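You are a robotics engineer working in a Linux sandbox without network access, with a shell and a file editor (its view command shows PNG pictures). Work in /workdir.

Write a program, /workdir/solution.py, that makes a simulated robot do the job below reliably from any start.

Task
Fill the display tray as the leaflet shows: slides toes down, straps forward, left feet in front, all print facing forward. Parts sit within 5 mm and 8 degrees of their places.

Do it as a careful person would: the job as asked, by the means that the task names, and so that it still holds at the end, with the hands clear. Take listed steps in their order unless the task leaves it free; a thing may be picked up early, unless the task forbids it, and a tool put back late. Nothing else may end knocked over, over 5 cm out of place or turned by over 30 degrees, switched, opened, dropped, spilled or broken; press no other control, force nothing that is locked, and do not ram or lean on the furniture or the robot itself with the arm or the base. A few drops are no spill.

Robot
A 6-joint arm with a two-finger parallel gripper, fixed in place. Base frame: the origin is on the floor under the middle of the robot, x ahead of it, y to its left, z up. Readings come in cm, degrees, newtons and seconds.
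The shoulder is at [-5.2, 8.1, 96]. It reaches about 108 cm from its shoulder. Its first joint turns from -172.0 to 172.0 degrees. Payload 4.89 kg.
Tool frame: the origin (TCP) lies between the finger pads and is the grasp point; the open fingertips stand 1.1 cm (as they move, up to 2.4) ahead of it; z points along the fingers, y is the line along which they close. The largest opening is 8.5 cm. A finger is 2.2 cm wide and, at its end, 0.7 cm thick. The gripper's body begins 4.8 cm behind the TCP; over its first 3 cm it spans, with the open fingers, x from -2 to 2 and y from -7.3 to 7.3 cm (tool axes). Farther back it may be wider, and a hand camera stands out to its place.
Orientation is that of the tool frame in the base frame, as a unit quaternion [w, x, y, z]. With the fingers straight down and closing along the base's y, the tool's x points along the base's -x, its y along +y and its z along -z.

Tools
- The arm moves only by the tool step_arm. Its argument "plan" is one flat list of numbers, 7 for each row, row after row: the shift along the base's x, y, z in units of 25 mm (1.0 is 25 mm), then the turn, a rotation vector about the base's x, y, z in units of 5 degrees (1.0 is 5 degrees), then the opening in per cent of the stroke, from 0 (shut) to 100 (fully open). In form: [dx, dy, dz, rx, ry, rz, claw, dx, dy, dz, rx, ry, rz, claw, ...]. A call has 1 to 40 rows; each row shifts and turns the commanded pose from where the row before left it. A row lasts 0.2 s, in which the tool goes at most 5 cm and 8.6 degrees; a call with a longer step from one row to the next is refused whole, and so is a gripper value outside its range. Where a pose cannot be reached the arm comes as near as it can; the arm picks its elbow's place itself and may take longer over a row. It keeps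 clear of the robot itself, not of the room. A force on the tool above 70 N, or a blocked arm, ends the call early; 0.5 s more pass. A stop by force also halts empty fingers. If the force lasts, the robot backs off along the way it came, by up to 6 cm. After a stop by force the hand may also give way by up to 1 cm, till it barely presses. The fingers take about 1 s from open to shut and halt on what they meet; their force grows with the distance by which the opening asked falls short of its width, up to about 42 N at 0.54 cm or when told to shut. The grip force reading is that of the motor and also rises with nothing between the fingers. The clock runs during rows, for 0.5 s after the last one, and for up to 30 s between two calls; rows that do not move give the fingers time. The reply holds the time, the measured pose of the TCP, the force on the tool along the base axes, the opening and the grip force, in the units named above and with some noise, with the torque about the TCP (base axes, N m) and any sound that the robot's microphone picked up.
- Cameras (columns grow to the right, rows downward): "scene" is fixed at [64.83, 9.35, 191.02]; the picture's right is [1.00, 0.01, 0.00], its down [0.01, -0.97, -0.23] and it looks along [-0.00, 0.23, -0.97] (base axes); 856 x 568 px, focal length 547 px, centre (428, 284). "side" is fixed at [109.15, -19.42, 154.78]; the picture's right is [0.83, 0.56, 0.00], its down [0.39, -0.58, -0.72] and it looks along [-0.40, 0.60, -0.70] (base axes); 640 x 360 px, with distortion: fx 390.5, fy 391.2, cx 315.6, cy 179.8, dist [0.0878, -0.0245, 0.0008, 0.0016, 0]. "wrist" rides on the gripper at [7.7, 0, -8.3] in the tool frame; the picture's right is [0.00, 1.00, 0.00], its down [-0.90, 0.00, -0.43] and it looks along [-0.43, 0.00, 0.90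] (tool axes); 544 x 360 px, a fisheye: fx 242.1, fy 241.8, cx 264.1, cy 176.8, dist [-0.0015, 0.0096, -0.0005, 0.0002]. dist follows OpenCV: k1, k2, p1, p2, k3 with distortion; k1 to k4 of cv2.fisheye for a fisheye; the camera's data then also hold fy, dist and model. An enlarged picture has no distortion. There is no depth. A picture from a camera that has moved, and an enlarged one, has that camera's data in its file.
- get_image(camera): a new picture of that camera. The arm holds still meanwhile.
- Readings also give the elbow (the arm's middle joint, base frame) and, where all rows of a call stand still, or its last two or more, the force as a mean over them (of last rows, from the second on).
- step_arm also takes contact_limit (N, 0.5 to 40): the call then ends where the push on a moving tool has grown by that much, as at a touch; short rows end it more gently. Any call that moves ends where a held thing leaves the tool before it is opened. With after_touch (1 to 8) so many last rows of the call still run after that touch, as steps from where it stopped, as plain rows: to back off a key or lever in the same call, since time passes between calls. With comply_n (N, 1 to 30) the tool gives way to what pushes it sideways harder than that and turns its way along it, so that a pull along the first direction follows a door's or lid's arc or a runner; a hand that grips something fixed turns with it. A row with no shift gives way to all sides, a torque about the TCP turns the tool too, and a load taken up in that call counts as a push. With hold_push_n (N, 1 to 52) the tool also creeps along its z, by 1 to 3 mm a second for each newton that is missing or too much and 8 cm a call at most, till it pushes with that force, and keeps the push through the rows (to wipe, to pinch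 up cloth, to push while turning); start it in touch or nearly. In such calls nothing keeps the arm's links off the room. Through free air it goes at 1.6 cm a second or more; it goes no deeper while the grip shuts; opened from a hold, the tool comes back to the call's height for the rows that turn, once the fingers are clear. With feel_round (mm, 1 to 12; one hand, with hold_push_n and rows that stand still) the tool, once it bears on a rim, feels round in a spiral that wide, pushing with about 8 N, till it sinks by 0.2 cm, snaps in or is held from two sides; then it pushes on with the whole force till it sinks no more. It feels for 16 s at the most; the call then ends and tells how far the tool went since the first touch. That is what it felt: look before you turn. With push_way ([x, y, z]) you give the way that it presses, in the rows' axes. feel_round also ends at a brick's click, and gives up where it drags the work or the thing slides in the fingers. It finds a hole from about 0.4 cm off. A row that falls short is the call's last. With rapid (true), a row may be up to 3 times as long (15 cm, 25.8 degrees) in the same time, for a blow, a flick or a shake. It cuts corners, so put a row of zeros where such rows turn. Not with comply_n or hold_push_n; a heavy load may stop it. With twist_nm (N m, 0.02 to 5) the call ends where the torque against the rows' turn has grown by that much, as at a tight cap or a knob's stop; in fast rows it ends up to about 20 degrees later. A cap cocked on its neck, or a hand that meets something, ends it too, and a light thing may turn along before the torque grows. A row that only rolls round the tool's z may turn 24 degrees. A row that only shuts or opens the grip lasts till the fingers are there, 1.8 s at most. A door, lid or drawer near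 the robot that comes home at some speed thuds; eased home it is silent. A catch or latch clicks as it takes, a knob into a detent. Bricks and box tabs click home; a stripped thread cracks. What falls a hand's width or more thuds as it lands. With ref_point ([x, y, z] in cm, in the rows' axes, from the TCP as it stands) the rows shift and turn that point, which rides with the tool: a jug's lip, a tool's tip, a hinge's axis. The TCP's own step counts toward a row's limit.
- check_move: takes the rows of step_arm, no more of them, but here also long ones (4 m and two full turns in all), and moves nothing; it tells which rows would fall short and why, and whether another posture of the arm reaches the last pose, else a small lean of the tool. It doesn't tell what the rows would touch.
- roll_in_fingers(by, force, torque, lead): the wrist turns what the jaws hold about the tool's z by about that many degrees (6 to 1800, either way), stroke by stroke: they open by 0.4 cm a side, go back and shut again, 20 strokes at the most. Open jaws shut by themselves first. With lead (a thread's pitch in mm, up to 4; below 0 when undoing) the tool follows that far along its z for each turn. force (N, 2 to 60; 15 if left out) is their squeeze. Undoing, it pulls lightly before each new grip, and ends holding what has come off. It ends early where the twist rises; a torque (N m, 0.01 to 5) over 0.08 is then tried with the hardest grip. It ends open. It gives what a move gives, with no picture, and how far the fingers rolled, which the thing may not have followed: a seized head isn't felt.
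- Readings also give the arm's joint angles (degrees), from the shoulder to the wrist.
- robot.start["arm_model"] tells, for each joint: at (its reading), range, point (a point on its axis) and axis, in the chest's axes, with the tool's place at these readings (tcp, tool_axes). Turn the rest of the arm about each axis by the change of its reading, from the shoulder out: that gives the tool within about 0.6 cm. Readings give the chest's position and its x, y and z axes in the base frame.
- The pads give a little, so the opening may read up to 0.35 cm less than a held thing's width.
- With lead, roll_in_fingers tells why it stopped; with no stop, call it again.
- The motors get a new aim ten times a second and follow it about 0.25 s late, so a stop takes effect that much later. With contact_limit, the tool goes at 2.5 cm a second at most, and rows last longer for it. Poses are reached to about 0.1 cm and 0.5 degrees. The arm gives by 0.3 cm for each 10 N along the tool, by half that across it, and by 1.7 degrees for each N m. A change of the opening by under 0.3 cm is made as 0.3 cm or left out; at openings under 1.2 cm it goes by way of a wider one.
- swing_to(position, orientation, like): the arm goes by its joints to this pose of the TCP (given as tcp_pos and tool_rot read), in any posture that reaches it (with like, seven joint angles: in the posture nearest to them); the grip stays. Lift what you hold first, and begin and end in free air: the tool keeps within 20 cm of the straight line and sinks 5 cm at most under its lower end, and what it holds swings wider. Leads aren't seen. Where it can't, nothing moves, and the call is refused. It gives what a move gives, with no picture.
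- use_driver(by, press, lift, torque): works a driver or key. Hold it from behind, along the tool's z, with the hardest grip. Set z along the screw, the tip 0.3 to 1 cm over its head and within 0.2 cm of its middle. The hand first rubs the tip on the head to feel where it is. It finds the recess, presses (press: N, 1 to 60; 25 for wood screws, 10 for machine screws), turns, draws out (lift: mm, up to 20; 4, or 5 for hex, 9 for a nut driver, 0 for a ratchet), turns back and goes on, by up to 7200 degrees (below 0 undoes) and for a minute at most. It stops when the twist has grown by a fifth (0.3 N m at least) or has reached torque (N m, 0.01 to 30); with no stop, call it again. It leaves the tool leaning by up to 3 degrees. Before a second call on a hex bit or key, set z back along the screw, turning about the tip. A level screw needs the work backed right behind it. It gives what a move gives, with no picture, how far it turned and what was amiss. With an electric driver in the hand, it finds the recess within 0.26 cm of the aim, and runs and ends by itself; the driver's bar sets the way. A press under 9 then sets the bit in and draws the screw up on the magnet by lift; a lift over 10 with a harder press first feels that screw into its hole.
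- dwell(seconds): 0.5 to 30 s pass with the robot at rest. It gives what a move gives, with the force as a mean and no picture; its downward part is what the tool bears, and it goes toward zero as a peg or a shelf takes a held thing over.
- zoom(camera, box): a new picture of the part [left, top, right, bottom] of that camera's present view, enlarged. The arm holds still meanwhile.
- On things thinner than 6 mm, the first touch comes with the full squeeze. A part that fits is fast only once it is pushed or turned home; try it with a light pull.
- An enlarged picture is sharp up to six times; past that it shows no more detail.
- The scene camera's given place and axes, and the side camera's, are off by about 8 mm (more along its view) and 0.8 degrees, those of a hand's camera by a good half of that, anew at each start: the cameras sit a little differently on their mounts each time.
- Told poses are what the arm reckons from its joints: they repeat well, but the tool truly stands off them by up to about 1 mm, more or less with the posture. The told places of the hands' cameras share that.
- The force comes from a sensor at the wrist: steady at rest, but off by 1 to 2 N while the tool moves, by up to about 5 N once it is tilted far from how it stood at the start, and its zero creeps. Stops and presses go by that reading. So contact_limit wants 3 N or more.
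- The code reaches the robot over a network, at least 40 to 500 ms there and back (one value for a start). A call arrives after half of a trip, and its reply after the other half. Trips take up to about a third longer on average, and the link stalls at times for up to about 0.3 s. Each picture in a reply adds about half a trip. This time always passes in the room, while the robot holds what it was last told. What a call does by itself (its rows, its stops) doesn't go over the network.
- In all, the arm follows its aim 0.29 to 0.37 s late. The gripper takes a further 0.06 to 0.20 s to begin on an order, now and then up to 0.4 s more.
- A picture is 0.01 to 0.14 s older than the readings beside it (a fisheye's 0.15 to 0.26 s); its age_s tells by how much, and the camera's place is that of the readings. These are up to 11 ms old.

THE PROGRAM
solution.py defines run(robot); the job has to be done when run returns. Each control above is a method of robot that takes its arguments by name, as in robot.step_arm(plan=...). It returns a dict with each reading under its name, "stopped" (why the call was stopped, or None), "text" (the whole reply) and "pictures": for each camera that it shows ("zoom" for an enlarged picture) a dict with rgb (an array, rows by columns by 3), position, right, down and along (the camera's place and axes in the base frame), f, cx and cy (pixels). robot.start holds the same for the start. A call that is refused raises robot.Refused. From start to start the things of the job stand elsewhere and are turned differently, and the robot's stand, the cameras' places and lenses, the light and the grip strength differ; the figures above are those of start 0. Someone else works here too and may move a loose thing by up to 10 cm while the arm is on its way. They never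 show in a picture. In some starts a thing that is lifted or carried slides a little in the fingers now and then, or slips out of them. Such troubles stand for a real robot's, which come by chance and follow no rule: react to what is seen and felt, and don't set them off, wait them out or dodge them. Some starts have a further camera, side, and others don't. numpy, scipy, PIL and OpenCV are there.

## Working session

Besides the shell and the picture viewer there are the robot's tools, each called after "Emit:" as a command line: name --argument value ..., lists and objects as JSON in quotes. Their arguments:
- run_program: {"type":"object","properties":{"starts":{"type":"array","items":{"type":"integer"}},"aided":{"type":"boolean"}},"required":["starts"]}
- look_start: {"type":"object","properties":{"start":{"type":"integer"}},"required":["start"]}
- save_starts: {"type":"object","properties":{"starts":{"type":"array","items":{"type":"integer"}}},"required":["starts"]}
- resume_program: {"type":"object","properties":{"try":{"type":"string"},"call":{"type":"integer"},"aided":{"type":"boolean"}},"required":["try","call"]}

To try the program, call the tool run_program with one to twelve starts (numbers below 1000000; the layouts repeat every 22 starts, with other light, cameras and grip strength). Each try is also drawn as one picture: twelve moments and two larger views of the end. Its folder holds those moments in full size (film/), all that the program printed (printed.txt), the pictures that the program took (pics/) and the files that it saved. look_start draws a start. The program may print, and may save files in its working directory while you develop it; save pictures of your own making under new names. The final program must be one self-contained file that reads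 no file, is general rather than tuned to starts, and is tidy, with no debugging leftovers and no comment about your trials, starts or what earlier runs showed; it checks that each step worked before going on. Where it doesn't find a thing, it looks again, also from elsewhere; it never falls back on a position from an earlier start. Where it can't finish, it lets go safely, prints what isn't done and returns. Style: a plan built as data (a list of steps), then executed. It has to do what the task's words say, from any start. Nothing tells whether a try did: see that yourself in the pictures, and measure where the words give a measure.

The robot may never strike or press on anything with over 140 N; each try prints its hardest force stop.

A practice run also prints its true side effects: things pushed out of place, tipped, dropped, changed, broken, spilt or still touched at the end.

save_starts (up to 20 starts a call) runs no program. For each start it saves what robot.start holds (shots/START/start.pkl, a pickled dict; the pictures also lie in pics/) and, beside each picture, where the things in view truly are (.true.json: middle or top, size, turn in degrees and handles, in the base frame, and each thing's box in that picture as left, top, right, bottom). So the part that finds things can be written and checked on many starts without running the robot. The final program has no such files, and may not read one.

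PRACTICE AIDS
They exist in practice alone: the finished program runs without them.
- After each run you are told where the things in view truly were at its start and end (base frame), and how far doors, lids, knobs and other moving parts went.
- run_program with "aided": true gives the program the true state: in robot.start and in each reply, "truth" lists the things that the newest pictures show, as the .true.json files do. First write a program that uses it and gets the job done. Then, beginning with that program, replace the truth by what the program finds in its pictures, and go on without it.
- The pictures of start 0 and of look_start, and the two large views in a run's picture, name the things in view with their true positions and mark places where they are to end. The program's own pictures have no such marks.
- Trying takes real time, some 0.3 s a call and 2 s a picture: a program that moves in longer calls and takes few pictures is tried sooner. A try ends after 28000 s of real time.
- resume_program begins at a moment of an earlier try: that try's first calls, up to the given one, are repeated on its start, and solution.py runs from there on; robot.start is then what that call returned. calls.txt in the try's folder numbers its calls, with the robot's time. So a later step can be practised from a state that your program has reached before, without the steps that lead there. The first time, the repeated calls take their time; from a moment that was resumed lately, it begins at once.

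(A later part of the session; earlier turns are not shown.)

```bash
cd /workdir; sed -n 1,470p src/e_parts.py
```

```text
# ---------------------------------------------------------------------------------------- the tray

def yaw_of(pose):
    return bearing(pose[:3, 0])


def on_table(pose):
    return shift(*at(pose)[:2], TABLE) @ turn(Z, yaw_of(pose))


def face_grip(x, depth, flip=0, lean=0, tilt=0):
    """The tool's pose on an upright flat thing, with the pads on its faces, depth under its top.

    The tool leans within the thing's plane, and tilts out of it.
    """
    tool = shift(x, 0, -depth) @ DOWN @ turn(Z, flip) @ shift(z=-fingertip(0.3))
    return about((x, 0, 0.9 - depth), turn(Y, lean) @ turn(X, tilt)) @ tool


def hook_grip(x, depth, flip, lean, tilt):
    """A tilted grip and its opening: one fingertip comes down on the card's face, and the other passes its edge."""
    sine, cosine = abs(np.sin(np.radians(tilt))), np.cos(np.radians(tilt))
    bite, extra = depth / cosine**0.75, max(0, abs(tilt) - 35) / 22
    gap = 1.7 + (bite - 0.5) * sine + extra
    tip = shift(0, -np.sign(tilt) * extra / 2, 0.3 * sine - bite / 2 * cosine)
    tool = tip @ DOWN @ turn(Z, flip) @ shift(z=-fingertip(gap))
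    return shift(x, 0, -bite / 2) @ turn(Y, lean) @ turn(X, tilt) @ tool, gap


def tipped(pose, pivot, grip, spare=0.5):
    """The pose of an upright thing, tipped forward about a point as far as the arm's reach asks."""
    poses = [pose @ about(pivot, turn(X, angle)) for angle in range(40)]
    return next((pose for pose in poses if solve_arm(pose @ grip)[1] >= spare), poses[-1])


class Tray(Thing):
    def __init__(self, cell):
        super().__init__(cell, *TRAY_WALLS)

    def look(self, azimuth, pitch, distance, radius, roll=0.0, spot=(0, 0, RIM)):
        return self.cell.look(apply(self.pose, spot), yaw_of(self.pose) + 90 + azimuth, pitch, distance, radius, roll)

    def sight(self, view):
        """Take the tray's rough pose from a wide view. Returns whether it shows there."""
        view.camera.balance([view])
        middle = at(view.pose) + view.pose[:3, 2] * (TABLE - at(view.pose)[2]) / view.pose[2, 2]
        (score, pose), = scan([view], TRAY_PATTERN, middle, 55, bearing(outward(middle)) + np.arange(-180, 0, 4), 0.6)
        self.locate(pose)
        return score > 0.4

    def calibrate(self):
        """Learn from several views of the tray how the hand's camera is mounted. Returns the views if they fit."""
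        camera = self.cell.wrist
        views = [self.look(azimuth, pitch, distance, 20, roll) for azimuth, pitch, distance, roll in
                 ((0, 35, 36, 0), (0, 5, 32, 0), (0, 12, 32, -80), (-70, 35, 32, 0), (70, 35, 32, 0))]
        camera.balance(views)
        (_, pose), = scan(views, TRAY_PATTERN, at(self.pose), 12, yaw_of(self.pose) + np.arange(-20, 21, 2), 0.3)
        error = np.zeros(6)

        def placing(values, view):
            return inv(view.told @ nudge(error + values[6:])) @ pose @ nudge(values)

        for cues, reaches in ((tray_outline, (1.5, 1, 0.6, 0.4, 0.3)), (tray_rim, (0.25, 0.2, 0.15, 0.1, 0.1, 0.1))):
            numbers, share = adjust(views, cues, placing, ON_TABLE + (0.5, 0.5, 0.9, 0.6, 0.6, 0.6), reaches)
            pose, error = pose @ nudge(numbers), error + numbers[6:]
        self.locate(pose)
        if share > 0.45:
            camera.error = error
            return views

    def track(self, *views):
        """Bring the pose up to date. Returns False if the tray is not about where it was."""
        riders = [thing for thing in self.cell.things if thing.base in (self, self.cell.arm)]
        boxes = [box for thing in riders for box in thing.boxes(self.pose)]
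        rough = fit(views, unhidden(tray_outline, boxes), self.pose, (0.5, 0.5, 0, 0, 0, 2), (0.8, 0.5, 0.3))[0]
        pose, share = max((fit(views, unhidden(tray_rim, boxes), start, (0.2, 0.2, 0, 0, 0, 1), (0.25, 0.15, 0.1, 0.1))
                           for start in (self.pose, rough)), key=share_of)
        if there := share > 0.3 and not belied(views, unhidden(tray_ends, boxes), pose):
            self.locate(pose)
        return there

    def find(self):
        """Look where the tray was last seen, then round that place from other sides."""
        if self.track(self.look(0, 5, 30, 19)):
            return
        last = self.pose
        for azimuth in (0, 40, -40):
            views = [self.look(azimuth, pitch, 44, 30) for pitch in (5, 35)]
            for _, pose in scan(views, TRAY_PATTERN, at(last), 22, yaw_of(last) + np.arange(-46, 47, 2), 0.3, 2):
                self.locate(fit(views, tray_outline, pose, ON_TABLE, (1.5, 1, 0.6))[0])
                if self.track(self.look(0, 5, 30, 19)):
                    return
                self.locate(last)
        raise Trouble("the tray is not to be found")

    def views(self, angles, distance, radius, spot=(0, 0, RIM)):
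        """Views of a spot of the tray, with the tray's pose brought up to date."""
        for _ in range(2):
            views = [self.look(*pair, distance, radius, spot=spot) for pair in angles]
            if self.track(*views):
                break
            self.find()
        return views

    def drag(self, way):
        """Take the tray by its front wall and slide it over the table."""
        cell, wall = self.cell, shift(0, WALL / 2 - TRAY_Y, RIM) @ face_grip(0, 2.2)
        cell.travel(shift(z=5) @ self.pose @ wall, 2.4)
        if not self.track(cell.snap(apply(self.pose, (0, 0, RIM)), 25)) or cell.lower(self.pose @ wall) > 0.5:
            raise Trouble("the fingers did not get onto the tray's wall")
        cell.arm.grip(0)
        cell.go(straight(cell.arm.pose, shift(*way) @ cell.arm.pose, 0.4))
        self.locate(shift(*way) @ self.pose)
        cell.arm.grip(2.4)
        cell.rise(6)
        self.find()


# --------------------------------------------------------------------------------------- the parts

SLANTS = [(0, np.eye(4))] + [(angle, turn(axis, angle)) for angle in (25, -25, 50, -50, 65, -65) for axis in (X, Y)]


@dataclass(eq=False)
class Hold:
    """A way to take a part: the tool's pose in the part's frame, the opening, and the part's width there."""
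    pose: np.ndarray
    gap: float
    width: float = 0.3
    cost: float = 0.0


class Part(Thing):
    """A thing that is found, taken, put on its seat and looked at there.

    One that has fallen, or is not found where it should be, is astray: it is sought in any pose,
    and picked up by whichever of its holds the hand has room for.
    """

    stages = ()                                  # paths of (height over the seat, aim behind it), each after a look
    aims = ((0, 0), (0, 0), (-0.1, 0), (0.1, 0))  # further behind and aside, try by try
    pace = 0.5                                   # of each row on these paths
    release = 1.5                                # by how much the fingers open there
    ends = (-1, 0.5)                             # between which heights over its end the last path has to stop
    tolerance = (0.45, 0.45, 0.5, 7, 7, 7)       # along and about its own axes
    least_share = 0.33                           # of its edges, that has to show on the seat
    lyings = (np.eye(4),)                        # how it may be laid on the table, the best way first
    caution = 0                                  # how much more the last bit of room round the fingers counts
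    firmness = 6                                 # N with which the fingers may push aside what is close beside it
    sag = 1.2                                    # how much higher than planned the table may keep the fingers

    def __init__(self, cell, name, seat, *bounds):
        super().__init__(cell, *bounds)
        self.name, self.tray, self.seat = name, cell.tray, seat
        self.middle = (self.bounds.min((0, 1)) + self.bounds.max((0, 1))) / 2
        self.home = self.hold = None             # where it stood when it was taken, and by which hold
        self.ready = False                       # whether it can go to its seat as it is held
        self.tare = 0.0                          # what the wrist felt before it took the part
        self.cramped = False                     # whether it had better wait till other parts have left the table
        self.astray = self.done = False
        self.tried = []                          # tool poses that it was sought with in vain, or picked up with astray

    @property
    def grip(self):
        return inv(self.local)

    @property
    def target(self):
        return self.tray.pose @ self.seat

    def locate(self, pose, base=None, astray=False):
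        super().locate(pose, base)
        self.astray = astray

    def ease(self):
        return 0.0

    def advance(self):
        """Take the next step toward the seat. Returns whether the part sits well."""
        if self.astray:
            self.rescue()
        elif self.base is None:
            self.take()
        elif self.base is not self.tray and self.ready:
            self.put()
        elif self.base is not self.tray:
            self.set_down()
        elif not self.sits() and not self.astray:
            self.mend()
        return self.done

    def find(self):
        """Look where the part was last seen, then wider and from other sides."""
        if self.pose is not None and self.examine(self.pose):
            return
        for views in self.cell.lookouts(self):
            if any(self.examine(pose) for pose in self.candidates(views)):
                return
        self.astray = self.pose is not None
        raise Trouble("it is not to be found")

    def in_sight(self, cues, pose):
        """The cues, without what other things hide of the part at this pose."""
        return unhidden(cues, self.cell.obstacles(self, seen_from=pose))

    def approach(self, tool, gap):
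        """Come in along the fingers, gently."""
        arm, start = self.cell.arm, drawn_in(tool @ shift(z=-5), 0.5)
        self.cell.travel(start, gap)
        self.tare = arm.load()
        arm.follow(straight(start, tool, 0.5), touch=self.firmness)
        if norm(at(arm.pose) - at(tool)) > 0.6:
            arm.follow(straight(arm.pose, start, 1.0))
            raise Trouble("the fingers met something on their way to it")

    def seize(self, hold, ready):
        self.hold, self.ready, self.cramped = hold, ready, False
        self.locate(self.pose, self.cell.arm)
        self.cell.arm.grip(0)

    def goal(self, height, behind=0.0, aside=0.0):
        """The tool's pose that has the held part this far over and behind its seat, and along its own x."""
        return shift(*(height * Z + behind * self.tray.pose[:3, 1])) @ self.target @ shift(aside) @ self.grip

    @property
    def entry(self):
        return self.goal(*self.stages[0][0])

    def bring(self):
        self.cell.travel(drawn_in(self.entry, 0.5))

    def put(self):
        """Lower the part to its seat. Where it catches, lift it, look again and aim a little differently."""
        self.bring()
        for aim in self.aims:
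            if all(self.feed(stage, *aim) for stage in self.stages):
                return self.let_go(self.target, self.tray)
            self.back_out()
        self.ready = False
        raise Trouble("it catches on its way in")

    def back_out(self):
        self.cell.rise(max(0, (at(self.entry) - at(self.cell.arm.pose))[2]), 1.0)

    def feed(self, stage, further, aside):
        self.align()
        start, *path = (self.goal(height, behind + further, aside) for height, behind in stage)
        self.cell.arm.settle(start)
        low, high = self.ends if stage is self.stages[-1] else Part.ends
        return low < self.cell.lower(*path, step=self.pace) < high

    def let_go(self, pose, base=None):
        self.cell.arm.grip(self.hold.width + self.release)
        self.locate(pose, base)
        self.cell.rise(6.5)

    def judge(self, views):
        """Measure the part on its seat, and note whether it sits well. Returns its pose and the share that shows."""
        pose, share = self.measure(views)
        error = inv(self.target) @ pose
        self.done = share > self.least_share and all(abs(np.r_[at(error), rotation_vector(error)]) < self.tolerance)
        return pose, share

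    def sits(self):
        """Look at the part on its seat, and tell whether it sits well."""
        spot = np.maximum(at(self.seat), (-99, -99, RIM))
        pose, share = self.judge(self.tray.views(self.checks, 28, 18, spot))
        if self.done or share > (0.7 if self.astray else self.least_share):
            self.locate(pose, self.tray)
        else:
            self.locate(self.pose, astray=True)
        return self.done

    def seize_seated(self):
        hold = max(self.mendings, key=lambda hold: reachable(self.pose @ hold.pose, 0))
        self.approach(self.pose @ hold.pose, hold.gap)
        self.seize(hold, True)

    def mend(self):
        """Lift out a part that is only nearly seated, to put it in again."""
        self.seize_seated()
        self.cell.rise(self.stages[0][0][0], 1.0)

    def rescue(self):
        """See whether the part has fallen onto its seat or back to where it stood. If not, seek it and pick it up."""
        def near(pose):
            return pose is not None and norm((at(pose) - at(self.pose))[:2]) < 8

        if near(self.target):
            self.sits()
        if not self.astray or near(self.home) and self.examine(self.home):
            return
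        self.tray.find()
        self.hunt()
        if self.lies_well():
            return
        hold, tool = self.best_hold()
        self.tried.append(tool)
        self.approach(tool, hold.gap)
        self.pick_up(hold)

    def pick_up(self, hold):
        self.seize(hold, False)
        if self.cell.arm.width > hold.width + 0.6:
            self.put_back(self.cell.arm.pose)
        self.cell.rise(4, 0.5)

    def put_back(self, tool):
        self.cell.lower(tool, limit=8)
        self.open_and_leave(self.pose)
        self.astray = True
        raise Trouble("the fingers caught something else with it")

    def lies_well(self):
        return False

    def hunt(self):
        """Find the part round the place where it was lost, however it lies."""
        cell, size = self.cell, norm(self.bounds.max((0, 1)) - self.middle)
        seeds = [shift(z=-share * self.height_at(self.pose)) @ self.pose for share in (0, 0.4, 0.8, 1.2)]
        spot = np.r_[apply(self.pose, self.middle)[:2], TABLE + 5]
        flips = [about(self.middle, turn(*flip)) for flip in ((X, 0), (X, 180), (Y, 180), (Z, 180), (Y, 90), (Y, -90))]
        boxes = cell.obstacles(self)
        twins = [box for part in cell.parts.values() if part is not self and part.pose is not None
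                 and self.colour and part.colour == self.colour for box in part.boxes()]
        for azimuths, distance, radius, decoys in (((-100, -45, 0, 45, 100), 40, 24, twins + cell.leaflet.boxes()),
                                                   ((-70, 0, 20, 70), 48, 40, twins)):
            wide = cell.look_about(spot, azimuths, 40, distance, radius)
            for rough in Hunt(self.appearance, wide, boxes, decoys).best(seeds, 2):
                views = cell.look_about(apply(rough, self.middle), (80, 10, 0, -80), 42, 20 + size, 3 + 1.2 * size)
                hunt = Hunt(self.appearance, views, boxes, decoys)
                poses = hunt.best([rough @ flip for flip in flips], 3)
                fits = [fit(views, self.in_sight(self.loose_cues, pose), pose, (1, 1, 1, 8, 8, 8))
                        for pose in [rough, *poses[1:]] + [poses[0] @ flip for flip in flips]]
                pose, share = max(fits, key=lambda item: item[1] + hunt.score(item[0][None])[0])
                if share > (0.45 if hunt.score(pose[None])[0] > 0.1 else 0.9):
                    return self.locate(pose, astray=True)
        raise Trouble("it is not to be found")

    def leaves_room(self, grip, gap):
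        """Whether the open hand stays clear of the part itself."""
        balls = hand_balls(gap)
        return all(distance_to(apply(grip, balls[:, :3]), [(np.eye(4), *box) for box in self.bounds]) > balls[:, 3])

    def times_tried(self, tool):
        return sum(norm(at(tool) - at(other)) < 3 and tool[:3, 2] @ other[:3, 2] > 0.9 for other in self.tried)

    def costs(self):
        return [hold.cost for hold in self.holds]

    def bites(self, hold, rise):
        """Whether the hold still works if the table keeps the fingers this much higher."""
        return rise <= self.sag

    def best_hold(self):
        """The hold for which the hand has most room, and the tool's pose for it."""
        def worth(room):
            return room + self.caution * min(room, 0.3)

        cell, options = self.cell, []
        for hold, cost in zip(self.holds, self.costs()):
            tool = self.pose @ hold.pose
            rise = dip(tool, hold.gap, hold.width)
            if tool[2, 2] > -0.25 or not reachable(tool) or not self.bites(hold, rise):
                continue
            tool = shift(z=rise) @ tool
            options.append((cost + 0.6 * (1 + tool[2, 2]) + 0.3 * rise + 0.5 * self.times_tried(tool), hold, tool))
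        best = (-99, None, None)
        for cost, hold, tool in sorted(options, key=lambda option: option[0]):
            way = [(pose, hold.gap) for pose in (tool, tool @ shift(z=-2.5), tool @ shift(z=-5))]
            way += [(tool, gap) for gap in span(hold.width, hold.gap, 0.8)[:-1]]
            room = 0.8
            for pose, gap in way + [(shift(z=4) @ way[2][0], hold.gap)]:
                if worth(room) - cost > best[0]:
                    room = min(room, cell.room(drawn_in(pose, 0.5), gap, self))
            if room > -0.6 and worth(room) - cost > best[0]:
                best = (worth(room) - cost, hold, tool)
        if best[1] is None:
            raise Trouble("the hand has no room to take it")
        return best[1:]

    def laid(self, grip):
        """The (cost, pose) of each way to lay the part down from this grip; from a slanting one it topples flat."""
        ways = [(3 * rank + abs(angle) / 70, slant @ lying @ shift(*-self.middle))
                for rank, lying in enumerate(self.lyings) for angle, slant in SLANTS]
        return [(cost, pose) for cost, pose in ways if (pose @ grip)[2, 2] < -0.3 and apply(pose @ grip, CAMERA)[2] > 3]

    def footings(self):
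        return self.cell.bare_spots(self)

    def suits_next_hold(self, spot):
        return True

    def rest(self):
        """A pose on bare table in which the hand can leave the part."""
        spots = self.footings()
        spots = sorted(spots[::1 + len(spots) // 600], key=self.suits_next_hold, reverse=True)
        for (_, laid), spot in product(self.laid(self.grip), spots):
            pose = shift(z=-self.height_at(spot @ laid)) @ spot @ laid
            rise = dip(pose @ self.grip, self.hold.gap)
            if rise < 1.5 and self.cell.room(shift(z=rise) @ pose @ self.grip, self.hold.gap) > 1.5:
                return shift(z=rise) @ pose
        raise Trouble("there is no room to lay it down")

    def lay(self, pose):
        cell = self.cell
        cell.travel(drawn_in(shift(z=4) @ pose @ self.grip, 0.5))
        cell.lower(pose @ self.grip, limit=4)
        self.open_and_leave(pose)

    def open_and_leave(self, pose):
        """Draw back along the fingers or, if something stands behind the hand, straight up."""
        cell, arm = self.cell, self.cell.arm
        arm.grip(self.hold.gap)
        self.locate(pose)
        end = max(arm.pose @ shift(z=-6), shift(z=6) @ arm.pose,
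                  key=lambda tool: min(cell.room(drawn_in(tool, 0.6), arm.gap, self), 0.8))
        cell.go([drawn_in(tool, 0.5) for tool in straight(arm.pose, end, 1.5)])


class Upright(Part):
    """A flat part that stands upright in a holder and is pinched by its faces."""

    checks = ((0, 5), (25, 45))
    play = (0.05, 0.2, 0.05, 0, 0.3, 0.5)        # how far it may seem to lie off its grip

    def __init__(self, cell, name, seat, holder, *bounds):
        super().__init__(cell, name, seat, *bounds)
        self.holder, self.half, self.height = holder, self.bounds[..., 0].max(), -self.bounds[..., 2].min()

    def take(self):
        self.find()
        cell, grip, self.home = self.cell, self.usual.pose, self.pose
        fingers = at(grip @ shift(z=fingertip(0.3)))
        cell.travel(tipped(shift(z=4.5) @ self.pose, fingers, grip) @ grip, self.usual.gap)
        view = cell.snap(at(self.pose), 9)
        pose, share = fit([view], self.cues, self.pose, (0.1, 0.5, 0, 0, 0, 1), (0.4, 0.3, 0.2, 0.12))
        if share < 0.4:
            raise Trouble("it has moved")
        if cell.lower(tipped(pose, fingers, grip) @ grip) > 0.5:
            raise Trouble("the fingers met something over it")
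        self.locate(tipped(pose, (0, -1.8, TABLE - at(pose)[2]), grip, 1.3))
        cell.go(straight(cell.arm.pose, self.pose @ grip, 0.5, 1.5))
        self.seize(self.usual, True)
        cell.go(straight(cell.arm.pose, cell.arm.pose @ shift(z=-3), 1.0))

    def seize(self, hold, ready):
        """Pads on its faces turn the part square to themselves, and bring it to the middle."""
        super().seize(hold, ready)
        if hold.width < 1:
            axis = np.cross(self.local[:3, 1] * np.sign(self.local[1, 1]), Y)
            self.local = about((0, 0, 1.5), turn(unit(axis), np.degrees(np.arcsin(norm(axis))))) @ self.local
            self.local[1, 3] = 0

    def align(self):
        """Measure the held part and the tray in one picture, so that the camera's errors cancel."""
        view = self.cell.snap(at(self.pose) - self.height * Z, 30)
        if not self.tray.track(view):
            raise Trouble("the tray has moved")
        local, share = fit([view], self.held_cues, self.local, self.play, (0.3, 0.2, 0.12, 0.08), held=True)
        self.local = local if share > 0.4 else self.local


# --------------------------------------------------------------------------------------- the cards

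class Card(Upright):
    LEANS, TILTS = (0, 25, -25, 45, -45), (0, 18, -18, 35, -35, 50, -50)
    colour, caution, sag, ends = None, 3, 0.15, (-1, 3)
```

```bash
cd /workdir; sed -n 470,904p src/e_parts.py
```

```text
    colour, caution, sag, ends = None, 3, 0.15, (-1, 3)
    aims = ((0, 0), (0, 0.25), (0, -0.25), (-0.1, 0), (0.1, 0))

    def __init__(self, cell, name, seat, holder, ring, slots, front=None):
        half, _, bottom = ring[2]
        super().__init__(cell, name, seat, holder, ((-half, -0.2, bottom), (half, 0.2, 0)))
        self.appearance, self.loose_cues = card_appearance(ring, slots, front), card_cues(ring, slots, bool(front))
        self.footprint, self.mendings = (2 * half + 2, 5), [self.usual]

    @property
    def least_share(self):
        """One edge of a card that has fallen flat on the tray can look like the top of a seated one."""
        return 0.7 if self.astray else 0.47

    def stand(self, pose):
        self.locate(pose)
        self.holder.locate(on_table(pose))

    def measure(self, views):
        return fit(views, self.seated_cues, self.target, (0.5, 0.5, 0.5, 4, 4, 4))

    def rim(self, side):
        """The middle of the edge this many degrees round from the top, half its length, and the way across."""
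        half, across = (self.half, self.height) if side % 180 == 0 else (self.height / 2, 2 * self.half)
        return shift(z=-self.height / 2) @ turn(Y, side) @ shift(z=across / 2), half, across

    @cached_property
    def holds(self):
        holds = []
        for side in (0, 90, -90, 180):
            rim, half, _ = self.rim(side)
            places = [(x, depth) for depth in (1.9, 1.0) for x in span(depth - half, half - depth, 2 + half / 8)]
            for (x, depth), flip, lean, tilt in product(places, (0, 180), self.LEANS, self.TILTS):
                pose, gap = hook_grip(x, depth, flip, lean, tilt)
                cost = abs(side) / 400 + abs(x) / 50 + abs(lean) / 300 + abs(tilt) / 70 + (1.9 - depth) / 3
                if self.leaves_room(rim @ pose, gap):
                    holds.append(Hold(rim @ pose, gap, cost=cost))
        return holds

    def jam(self):
        """The card's lowest corner and, if it stands a little askew between the tray's walls, by how much."""
        corner = min(self.points(99), key=lambda point: apply(self.pose, point)[2])
        x, y, z = self.pose[2, :3]
        skew = (np.degrees(np.arctan2(x, z)) + 45) % 90 - 45
        inside = all(abs(apply(inv(self.tray.pose) @ self.pose, corner)) < (TRAY_X + 0.3, TRAY_Y, RIM))
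        return corner, skew * (inside and abs(y) < 0.35 and abs(skew) < 12)

    def costs(self):
        """A jammed card is taken near its high end."""
        pull = 0.5 if self.jam()[1] else 0
        return [hold.cost - pull * at(self.pose @ hold.pose)[2] for hold in self.holds]

    def pick_up(self, hold):
        """Push a jammed card plumb before lifting it. If something else comes up with a card, put both back."""
        cell, pose, (corner, skew) = self.cell, self.pose, self.jam()
        arm, start = cell.arm, cell.arm.pose
        most = self.tare + CARD_WEIGHT * 2 * self.half * self.height + 1.3
        self.seize(hold, False)
        if skew:
            cell.lower(self.pose @ about(corner, turn(Y, skew)) @ self.grip, limit=15)
        for height in (2, 2 + max(0, self.height_at(pose) - self.height_at(self.pose))):
            cell.rise(height, 0.5)
            if overloaded := arm.load() > most:
                break
        if overloaded or arm.width > hold.width + 0.2:
            self.put_back(start)

    def held_side(self):
        """The edge over which the fingers reach."""
        def remoteness(side):
            tool = inv(self.rim(side)[0]) @ self.grip @ shift(z=fingertip(0.3))
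            return 3 * tool[2, 2] - at(tool)[2] + abs(side) / 100
        return min((0, 90, -90, 180), key=remoteness)

    def stand_down(self, stand, grips):
        """Lower the held card, posed as stand, onto a footing where the hand has room for these grips. Returns that."""
        cell, body = self.cell, apply(stand, self.points(2))
        tools, boxes = [stand @ grip for grip in (self.grip, *grips)], cell.obstacles(self.holder)
        for least, spot in product((2, 0.8), self.footings()):
            if (all(cell.room(shift(z=z) @ spot @ tool, 2.5) > least for tool in tools for z in (0, 7))
                    and distance_to(apply(spot, body), boxes).min() > 0.4):
                cell.travel(shift(z=7) @ spot @ tools[0])
                for ground in (spot, on_table(spot)):
                    if (left := cell.lower(shift(z=-0.5) @ ground @ tools[0], limit=9)) > 0.2:
                        break
                if left > 5:
                    raise Trouble("it met something over the table")
                return ground
        raise Trouble("there is no room to stand it")

    def set_down(self):
        """Stand the card on the table and slide the loosened fingers along its edge: to the corner that is nearer
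        the top or, on the top edge, to the usual hold."""
        if self.symmetric and self.local[1, 1] < 0:
            self.local = self.local @ turn(Z, 180)
        cell, side = self.cell, self.held_side()
        rim, half, across = self.rim(side)
        flip, way = 180 * (self.local[1, 1] < 0), -np.sign(side)
        x, depth = (way * (half - 1.4), 2.1) if side else self.pinch
        level, askew, final = (rim @ face_grip(x, depth, flip, *angles) for angles in ((0, 0), (0, 32), (45 * way, 0)))
        path, stand = straight(self.grip, level, 0.8, 4), shift(z=across) @ inv(rim)
        spot = self.stand_down(stand, [level, askew, final])
        cell.arm.grip(1.3)
        self.locate(spot @ stand, astray=True)
        cell.go([self.pose @ tool for tool in path])
        cell.arm.grip(2.5)
        cell.go(straight(cell.arm.pose, self.pose @ askew, 0.8, 4))
        self.locate(spot @ shift(self.sight_standing(spot, stand)) @ stand, astray=True)
        cell.go(straight(cell.arm.pose, self.pose @ final, 0.8, 4))
        self.seize(self.usual, not side)
        cell.rise(3)

    def sight_standing(self, spot, stand):
        """How far along its lower edge the card stands from the spot. It may lean between the open fingers."""
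        view = self.cell.snap(apply(self.cell.arm.pose, (4, 0, 6)), 12)
        local = inv(view.pose) @ spot

        def fitted(guess):
            numbers, share = adjust([view], self.loose_cues, lambda values, _: local @ nudge(guess + values) @ stand,
                                    (0.7, 0.4, 0, 3, 0, 3), (0.7, 0.5, 0.3, 0.2, 0.12, 0.12))
            return share, guess[0] + numbers[0]

        share, offset = max(map(fitted, grid(span(-2, 2, 0.8), [0], [0], (-4, 0, 4), [0], [0])))
        return offset if share > 0.4 else 0


class Divider(Card):
    symmetric, pace = True, 0.25
    play = (0.05, 0.2, 0.05, 0.7, 0.3, 0.7)

    def __init__(self, cell, name, seat, holder, half, slots):
        super().__init__(cell, name, seat @ shift(z=FLOOR + DIVIDER_HEIGHT), holder,
                         card_ring(half, DIVIDER_HEIGHT, 0), slots)
        self.cues, self.seated_cues = divider_cues(half), divider_cues(half, 2)

    def examine(self, pose):
        views = [self.cell.look(at(pose) - Z, yaw_of(pose) + azimuth, *rest) for azimuth, *rest in self.looks]
        (_, pose), = scan(views, divider_pattern(self.half), at(pose), 1.6, yaw_of(pose) + span(-4, 4, 0.5), 0.07)
        pose = pose @ shift(z=STAND + self.height)
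        pose, share = fit(views, self.in_sight(self.cues, pose), pose, (1, 1, 0, 0, 0, 3), (0.5, 0.3, 0.2, 0.12, 0.12))
        if share > 0.6:
            self.stand(pose)
        return share > 0.6

    def held_cues(self, eye):
        return [("hues", outline([corners((-self.half, -0.15, -self.height), (self.half, 0.15, 0))], eye))]

    def feed(self, stage, *aim):
        if stage is self.stages[0]:
            self.square()
        return super().feed(stage, *aim)

    def square(self):
        """Press the lower edge onto a corner of the tray, to set right a card that has turned in the fingers."""
        self.align()
        tool = self.tray.pose @ self.squaring @ shift(z=RIM + self.height) @ self.grip
        self.cell.travel(drawn_in(shift(z=2.8) @ tool, 0.5))
        press = straight(self.cell.arm.pose, shift(z=-0.65) @ tool, self.pace)
        self.cell.arm.follow(press + 4 * press[-1:] + press[::-3], touch=20)
        self.bring()

    def back_out(self):
        """A card that is wedged takes the tray with it."""
        tool = self.cell.arm.pose
        super().back_out()
        if not self.tray.track(self.cell.snap(at(self.pose) - self.height * Z, 30)):
            self.put_back(tool)


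class LongDivider(Divider):
    looks = ((90, 40, 27, 17), (90, 0, 27, 17))
    pinch = (3.4, 2.5)
    usual = Hold(face_grip(*pinch), 2.5)
    stages = ([(11.4, 0), (6.6, 0)], [(6.6, 0), (-0.1, 0)])
    squaring = shift(3.05, -2.1) @ turn(Z, 20)
    tolerance = (0.45, 0.45, 0.5, 5, 1.5, 1.5)

    def __init__(self, cell, name, stand):
        super().__init__(cell, name, shift(0, DIVIDER_Y), stand, LONG, LONG_SLOTS)

    def rescue(self):
        """Nothing keeps this card plumb in the tray, so it is put in anew even if it has fallen onto its seat."""
        super().rescue()
        if self.done:
            self.done = False
            self.mend()

    def footings(self):
        """While the slides fill the table, the card is best stood across the top of its holder."""
        top = self.holder.pose @ shift(z=HOLDER_HEIGHT)
        return [top @ turn(Z, flip + angle) for angle in (10, -10, 20, -20) for flip in (0, 180)] + super().footings()

    def candidates(self, views):
        found = scan(views, divider_pattern(LONG), at(self.tray.pose), 35, np.arange(180), 0.14, 3)
        return [pose @ turn(Z, 0 if pose[:3, 1] @ outward(at(pose)) > 0 else 180) @ shift(z=STAND + self.height)
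                for _, pose in found]


class ShortDivider(Divider):
    looks = ((-80, 35, 24, 11), (0, 5, 22, 11))
    pinch = (-2.5, 2.2)
    usual = Hold(face_grip(*pinch), 1.8)
    stages = ([(11.4, 0), (-0.1, 0)],)

    def __init__(self, cell, name, column, rack):
        super().__init__(cell, name, shift(column * COLUMN, DIVIDER_Y) @ turn(Z, 90), rack, SHORT, SHORT_SLOTS)
        self.in_rack = shift(0, -column * RACK_PITCH, STAND + DIVIDER_HEIGHT)
        self.squaring = shift(10.6 * (column or 1), -2.95) @ turn(Z, 90 - 45 * (column or 1))

    def racked(self):
        return [part for part in self.cell.parts.values()
                if isinstance(part, ShortDivider) and part.base is None and (part is self or not part.astray)]

    def candidates(self, views):
        pattern = divider_pattern(SHORT, [at(part.in_rack)[1] for part in self.racked()])
        yaws = yaw_of(self.tray.pose) + np.arange(-10, 150, 2)
        return [pose @ self.in_rack for _, pose in scan(views, pattern, at(self.tray.pose), 60, yaws, 0.14, 3)]

    def stand(self, pose):
        self.holder.locate(pose @ inv(self.in_rack))
        for part in self.racked():
            part.locate(self.holder.pose @ part.in_rack)


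class Header(Card):
    symmetric, colour, pinch = False, "red", (0, 2.8)
    usual = Hold(face_grip(*pinch), 4.0)
    cues = seated_cues = held_cues = staticmethod(header_cues)
    tolerance = (0.45, 0.7, 0.45, 5, 3, 3)
    stages = ([(8, -0.4), (2.3, -0.4)], [(5.0, 0.12), (-0.7, 0.12)])
    aims, ends = ((0, 0), (-0.15, 0), (0.15, 0), (0, 0.25), (0, -0.25)), (0.15, 3.5)

    def __init__(self, cell, name, stand):
        super().__init__(cell, name, shift(0, SLOT_Y, SLOT_FLOOR + HEADER_HEIGHT), stand,
                         card_ring(HEADER, HEADER_HEIGHT, 1.3), [], HEADER_FRONT)

    def candidates(self, views):
        found = scan(views, HEADER_PATTERN, at(self.tray.pose), 40, yaw_of(self.tray.pose) + np.arange(-70, 70, 2), 0.3)
        return [pose @ shift(z=STAND + self.height) for _, pose in found]

    def examine(self, pose):
        views = [self.cell.look(at(pose) - 5 * Z, yaw_of(pose) + azimuth, pitch, 34, 19)
                 for azimuth, pitch in ((75, 50), (110, 25))]
        (_, pose), = scan(views, HEADER_PATTERN, at(pose), 3, yaw_of(pose) + span(-6, 6, 1), 0.2)
        pose = pose @ shift(z=STAND + self.height)
        pose, share = fit(views, self.in_sight(self.cues, pose), pose, (1, 1, 0.1, 2, 0, 4),
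                          (1, 0.7, 0.5, 0.3, 0.2, 0.12))
        if share > 0.55:
            self.stand(pose)
        return share > 0.55

    def reached(self, foot, spare=0.5):
        """The tool's pose that has the card's lower edge at foot, with the card tipped as far as the reach asks."""
        return tipped(foot @ shift(z=self.height), -self.height * Z, self.grip, spare) @ self.grip

    def goal(self, *aim):
        return self.reached(super().goal(*aim) @ self.local @ shift(z=-self.height))

    def feed(self, stage, *aim):
        """The card first touches the wall in front of its slot. That shows how far it has slid in the fingers."""
        fed = super().feed(stage, *aim)
        if stage is self.stages[-1]:
            return fed
        slid = at(inv(self.target) @ self.pose)[2] - (RIM - SLOT_FLOOR)
        if touched := not fed and slid < 2.3:
            self.local = self.local @ shift(z=-slid)
        return touched

    def back_out(self):
        self.bring()

    def bring(self):
        """Lift the card and come in from behind, over the back wall."""
        end = self.target @ shift(0, 0.2, 8.8 - self.height)
        foot = self.pose @ shift(z=-self.height)
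        beside, behind, _ = apply(inv(end), at(foot))
        if behind < -2 or abs(beside) > 25:
            foot = end @ shift(0, 4, 2)
            self.cell.travel(self.reached(foot, 0.8))
        start = shift(z=at(foot)[2] - TABLE) @ on_table(foot)
        above = shift(z=max(0, at(end)[2] - at(start)[2])) @ start
        self.cell.go([self.reached(foot, 0.8) for foot in straight(start, above, 1.5) + straight(above, end, 1.5, 3)])


# --------------------------------------------------------------------------------------- the clips

def cross_hold(place, width, tilt, flip):
    """The fingers close along the x of a place, and reach a little past it. The tool is tilted about that line."""
    return Hold(place @ turn(X, tilt) @ DOWN @ turn(Z, 90 + flip) @ shift(z=0.6 - fingertip(width)), width + 1.4, width)


class Rail(Thing):
    """The clips sit in a row on its blade, with the star at the right end."""

    def __init__(self, cell):
        super().__init__(cell, ((-14, -2, 0), (14, 2, 1)), ((-14, -0.4, 0), (14, 0.4, CLIP_ON_RAIL)))

    def inspect(self, side):
        """Look at the rail. Returns the view, the clips' rough poses by colour, and the rail's pose through them."""
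        pitch, roll = (45, 0) if side == FRONT else (25, 180)
        view = self.cell.look(at(self.pose) + 3 * Z, yaw_of(self.pose) + 90 * side, pitch, 26, 19, roll)

        def seen(colour):
            yaws = yaw_of(self.pose) + span(-24, 24, 6)
            found = scan([view], clip_pattern(colour, side), at(self.pose), 16, yaws, 0.15, 3)
            return [pose for score, pose in found if score > 0.6]

        found = {"red": pose for pose in seen("red")[:1]}
        end, longest = found.get("red", self.pose @ shift(2 * RAIL_PITCH)), 8 * X
        for colour in COLUMNS:
            for pose in seen(colour):
                way = -apply(inv(end), at(pose))
                if colour not in found and 0.5 < way[0] / RAIL_PITCH < 4.5 and abs(way[1]) < 0.6 + 0.15 * way[0]:
                    found[colour], longest = pose, max(longest, way, key=norm)
        return view, found, end @ turn(Z, bearing(longest)) @ shift(-2 * RAIL_PITCH)


class Clip(Upright):
    usual = Hold(face_grip(0, 0.75), 2.4, 0.7)
    mendings = [cross_hold(shift(z=0.55 - CLIP_BLOCK), 2 * CLIP_HALF, 0, flip) for flip in (0, 180)]
    # Where, and how wide, it is taken when it lies astray. It can go to its seat from the first place only.
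    places = [(shift(z=-0.7), 2 * CLIP_HALF), (shift(z=-2), 2 * CLIP_HALF), (shift(z=-1.5) @ turn(Z, 90), 0.7)]
    places += [(shift(x, 0, -1.5) @ turn(Y, 90), 3) for x in (-0.7, 0.7)]
    stages = ([(3.4, -0.3), (2.15, -0.3), (2.15, 0.12), (1.3, 0.12)],)
    checks, ends, release, firmness = ((0, 50),), (-1, 0.3), 0.6, 12
    play, tolerance = (0.04, 0.2, 0.6, 0, 6, 1), (0.36, 0.45, 0.35, 7, 7, 7)
    lyings, footprint = (turn(X, -90), turn(Y, 180) @ turn(X, -90)), (10, 10)

    def __init__(self, cell, name, colour, seat, rail):
        self.body = np.vstack([np.linspace(part[:, None], part, 9).reshape(-1, 3) for part in clip_parts(colour)])
        super().__init__(cell, name, seat @ shift(z=CLIP_BLOCK), rail, (self.body.min(0), self.body.max(0)))
        self.colour, self.appearance = colour, clip_appearance(colour)
        self.cues = self.loose_cues = clip_cues(colour)

    def candidates(self, views):
        yaws = yaw_of(self.tray.pose) + np.arange(-90, 90, 10)
        (_, star), = scan(views, clip_pattern("red"), at(self.tray.pose), 45, yaws, 0.2)
        self.holder.locate(star @ shift(-2 * RAIL_PITCH))
        return [star @ shift(z=CLIP_ON_RAIL)]

    def stand(self, pose):
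        self.locate(pose)

    def examine(self, _):
        """Look for the clip on the rail. Glare may hide its colour from one side."""
        return any(self.examine_from(side) for side in (FRONT, BACK))

    def examine_from(self, side):
        view, found, rail = self.holder.inspect(side)
        if not self.astray:
            self.holder.locate(rail)
        if (pose := found.get(self.colour)) is None:
            return False
        views = [view, self.cell.look(at(pose) + 4 * Z, yaw_of(pose) + 180, 2, 18, 6)]
        (_, pose), = scan(views, clip_pattern(self.colour, side), at(pose), 1.5, yaw_of(pose) + span(-9, 9, 3), 0.1)
        pose, share = fit(views, self.cues, pose @ shift(z=CLIP_ON_RAIL), (1, 1, 0, 0, 0, 6),
                          (0.4, 0.3, 0.2, 0.12, 0.12))
        if share > 0.45:
            self.locate(pose)
        return share > 0.45

    def align(self):
        """With any but the usual hold, the camera looks from the front, and can't tell how far off the wall is."""
        if self.hold is not self.usual:
            return
        close = self.cell.snap(at(self.pose) - 2 * Z, 6)
        if not self.tray.track(close, self.cell.snap(at(self.pose), 30)):
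            raise Trouble("the tray has moved")
        local, share = fit([close], self.cues, self.local, self.play, (0.7, 0.4, 0.3, 0.2, 0.12, 0.08), held=True)
        self.local = local if share > 0.4 else self.local

    def measure(self, views):
        """Glare may hide the clip's own colour, so the wall's is used."""
        rough, _ = fit(views, lambda eye: [("blue", CLIP_GAP)], self.target, (0.7, 0, 0.7, 0, 4, 0), (1.4, 0.8, 0.5))
        return fit(views, lambda eye: [("hues", CLIP_GAP)], rough, (0.3, 0, 0.3, 0, 2, 0), (0.4, 0.3, 0.2, 0.12))

    def mend(self):
        """A clip that stays high stands on the strap of the slide behind it. Any other is slid along the wall."""
        if at(self.local)[2] > at(self.seat)[2] + 0.3:
            return self.cell.parts[f"{self.colour} left slide"].push_back()
        self.local[2, 3] = at(self.seat)[2]
        self.seize_seated()
        self.cell.lower(self.goal(0), limit=8)
        self.let_go(self.target, self.tray)

    @cached_property
    def holds(self):
        """At each of its places, from all round. Those that cost nothing need no second grip."""
        holds = []
        for (k, place), tilt, flip in product(enumerate(self.places), range(0, 360, 15), (0, 180)):
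            hold = cross_hold(*place, tilt, flip)
            if k == 0 and tilt <= 45 and reachable(self.target @ hold.pose, 2):
                holds.append(hold)
            elif ways := self.laid(hold.pose):
                holds.append(replace(hold, cost=0.5 + 0.02 * k + 0.4 * ways[0][0]))
        return holds

    def bites(self, hold, rise):
        """Both pads have to meet it where it is about as wide as planned."""
        points = apply(inv(shift(z=rise) @ self.pose @ hold.pose) @ self.pose, self.body)
        across = points[(abs(points[:, 0]) < 1) & (points[:, 2] < fingertip(hold.width) - 0.15), 1]
        return rise <= self.sag and min(across.max(initial=0), -across.min(initial=0)) > 0.35 * hold.width

    def suits_next_hold(self, spot):
        """Whether the hand can come at the top of the lying clip, which it may have to do from either side."""
        tools = [spot @ turn(Z, swing) @ shift(z=1.5) @ self.lyings[0] @ cross_hold(np.eye(4), 4, 45, flip).pose
                 for swing in (-20, 20) for flip in (0, 180)]
        return all(self.cell.room(tool, 5.5) > 1 for tool in tools)

    def seize(self, hold, ready):
        super().seize(hold, ready or hold.cost == 0)

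    def set_down(self):
        self.lay(self.rest())
        self.astray = True


class Star(Clip):
    """The header leans either way in its slot, so the star's long leg first pushes it to the back."""

    usual = Hold(face_grip(0, -1.4), 2.4, 0.7)
    mendings, mend = [usual], Part.mend
    places = [(shift(z=STAR_MIDDLE) @ turn(Y, angle), 2 * STAR_RADIUS) for angle in (0, 45, -45)]
    places += [(shift(z=-1.7), 2), (shift(z=STAR_MIDDLE) @ turn(Z, 90), 0.3)]
    stages = ([(3.4, -0.7), (2.15, -0.7), (2.15, 0.45), (1.0, 0.45), (-0.7, 0.15)],)
    ends, tolerance = (0.3, 1.2), (0.45, 0.7, 0.45, 8, 8, 8)

    def __init__(self, cell, name, rail):
        super().__init__(cell, name, "red", shift(STAR_X, SLOT_Y, SLOT_FLOOR + HEADER_HEIGHT), rail)

    def goal(self, *aim):
        return tipped(super().goal(*aim) @ self.local, -2.2 * Z, self.grip) @ self.grip

    def measure(self, views):
        return fit(views, self.cues, self.target, (0.7, 0.1, 0.7, 0, 4, 0), (1.4, 0.8, 0.5, 0.3, 0.2, 0.12))
```

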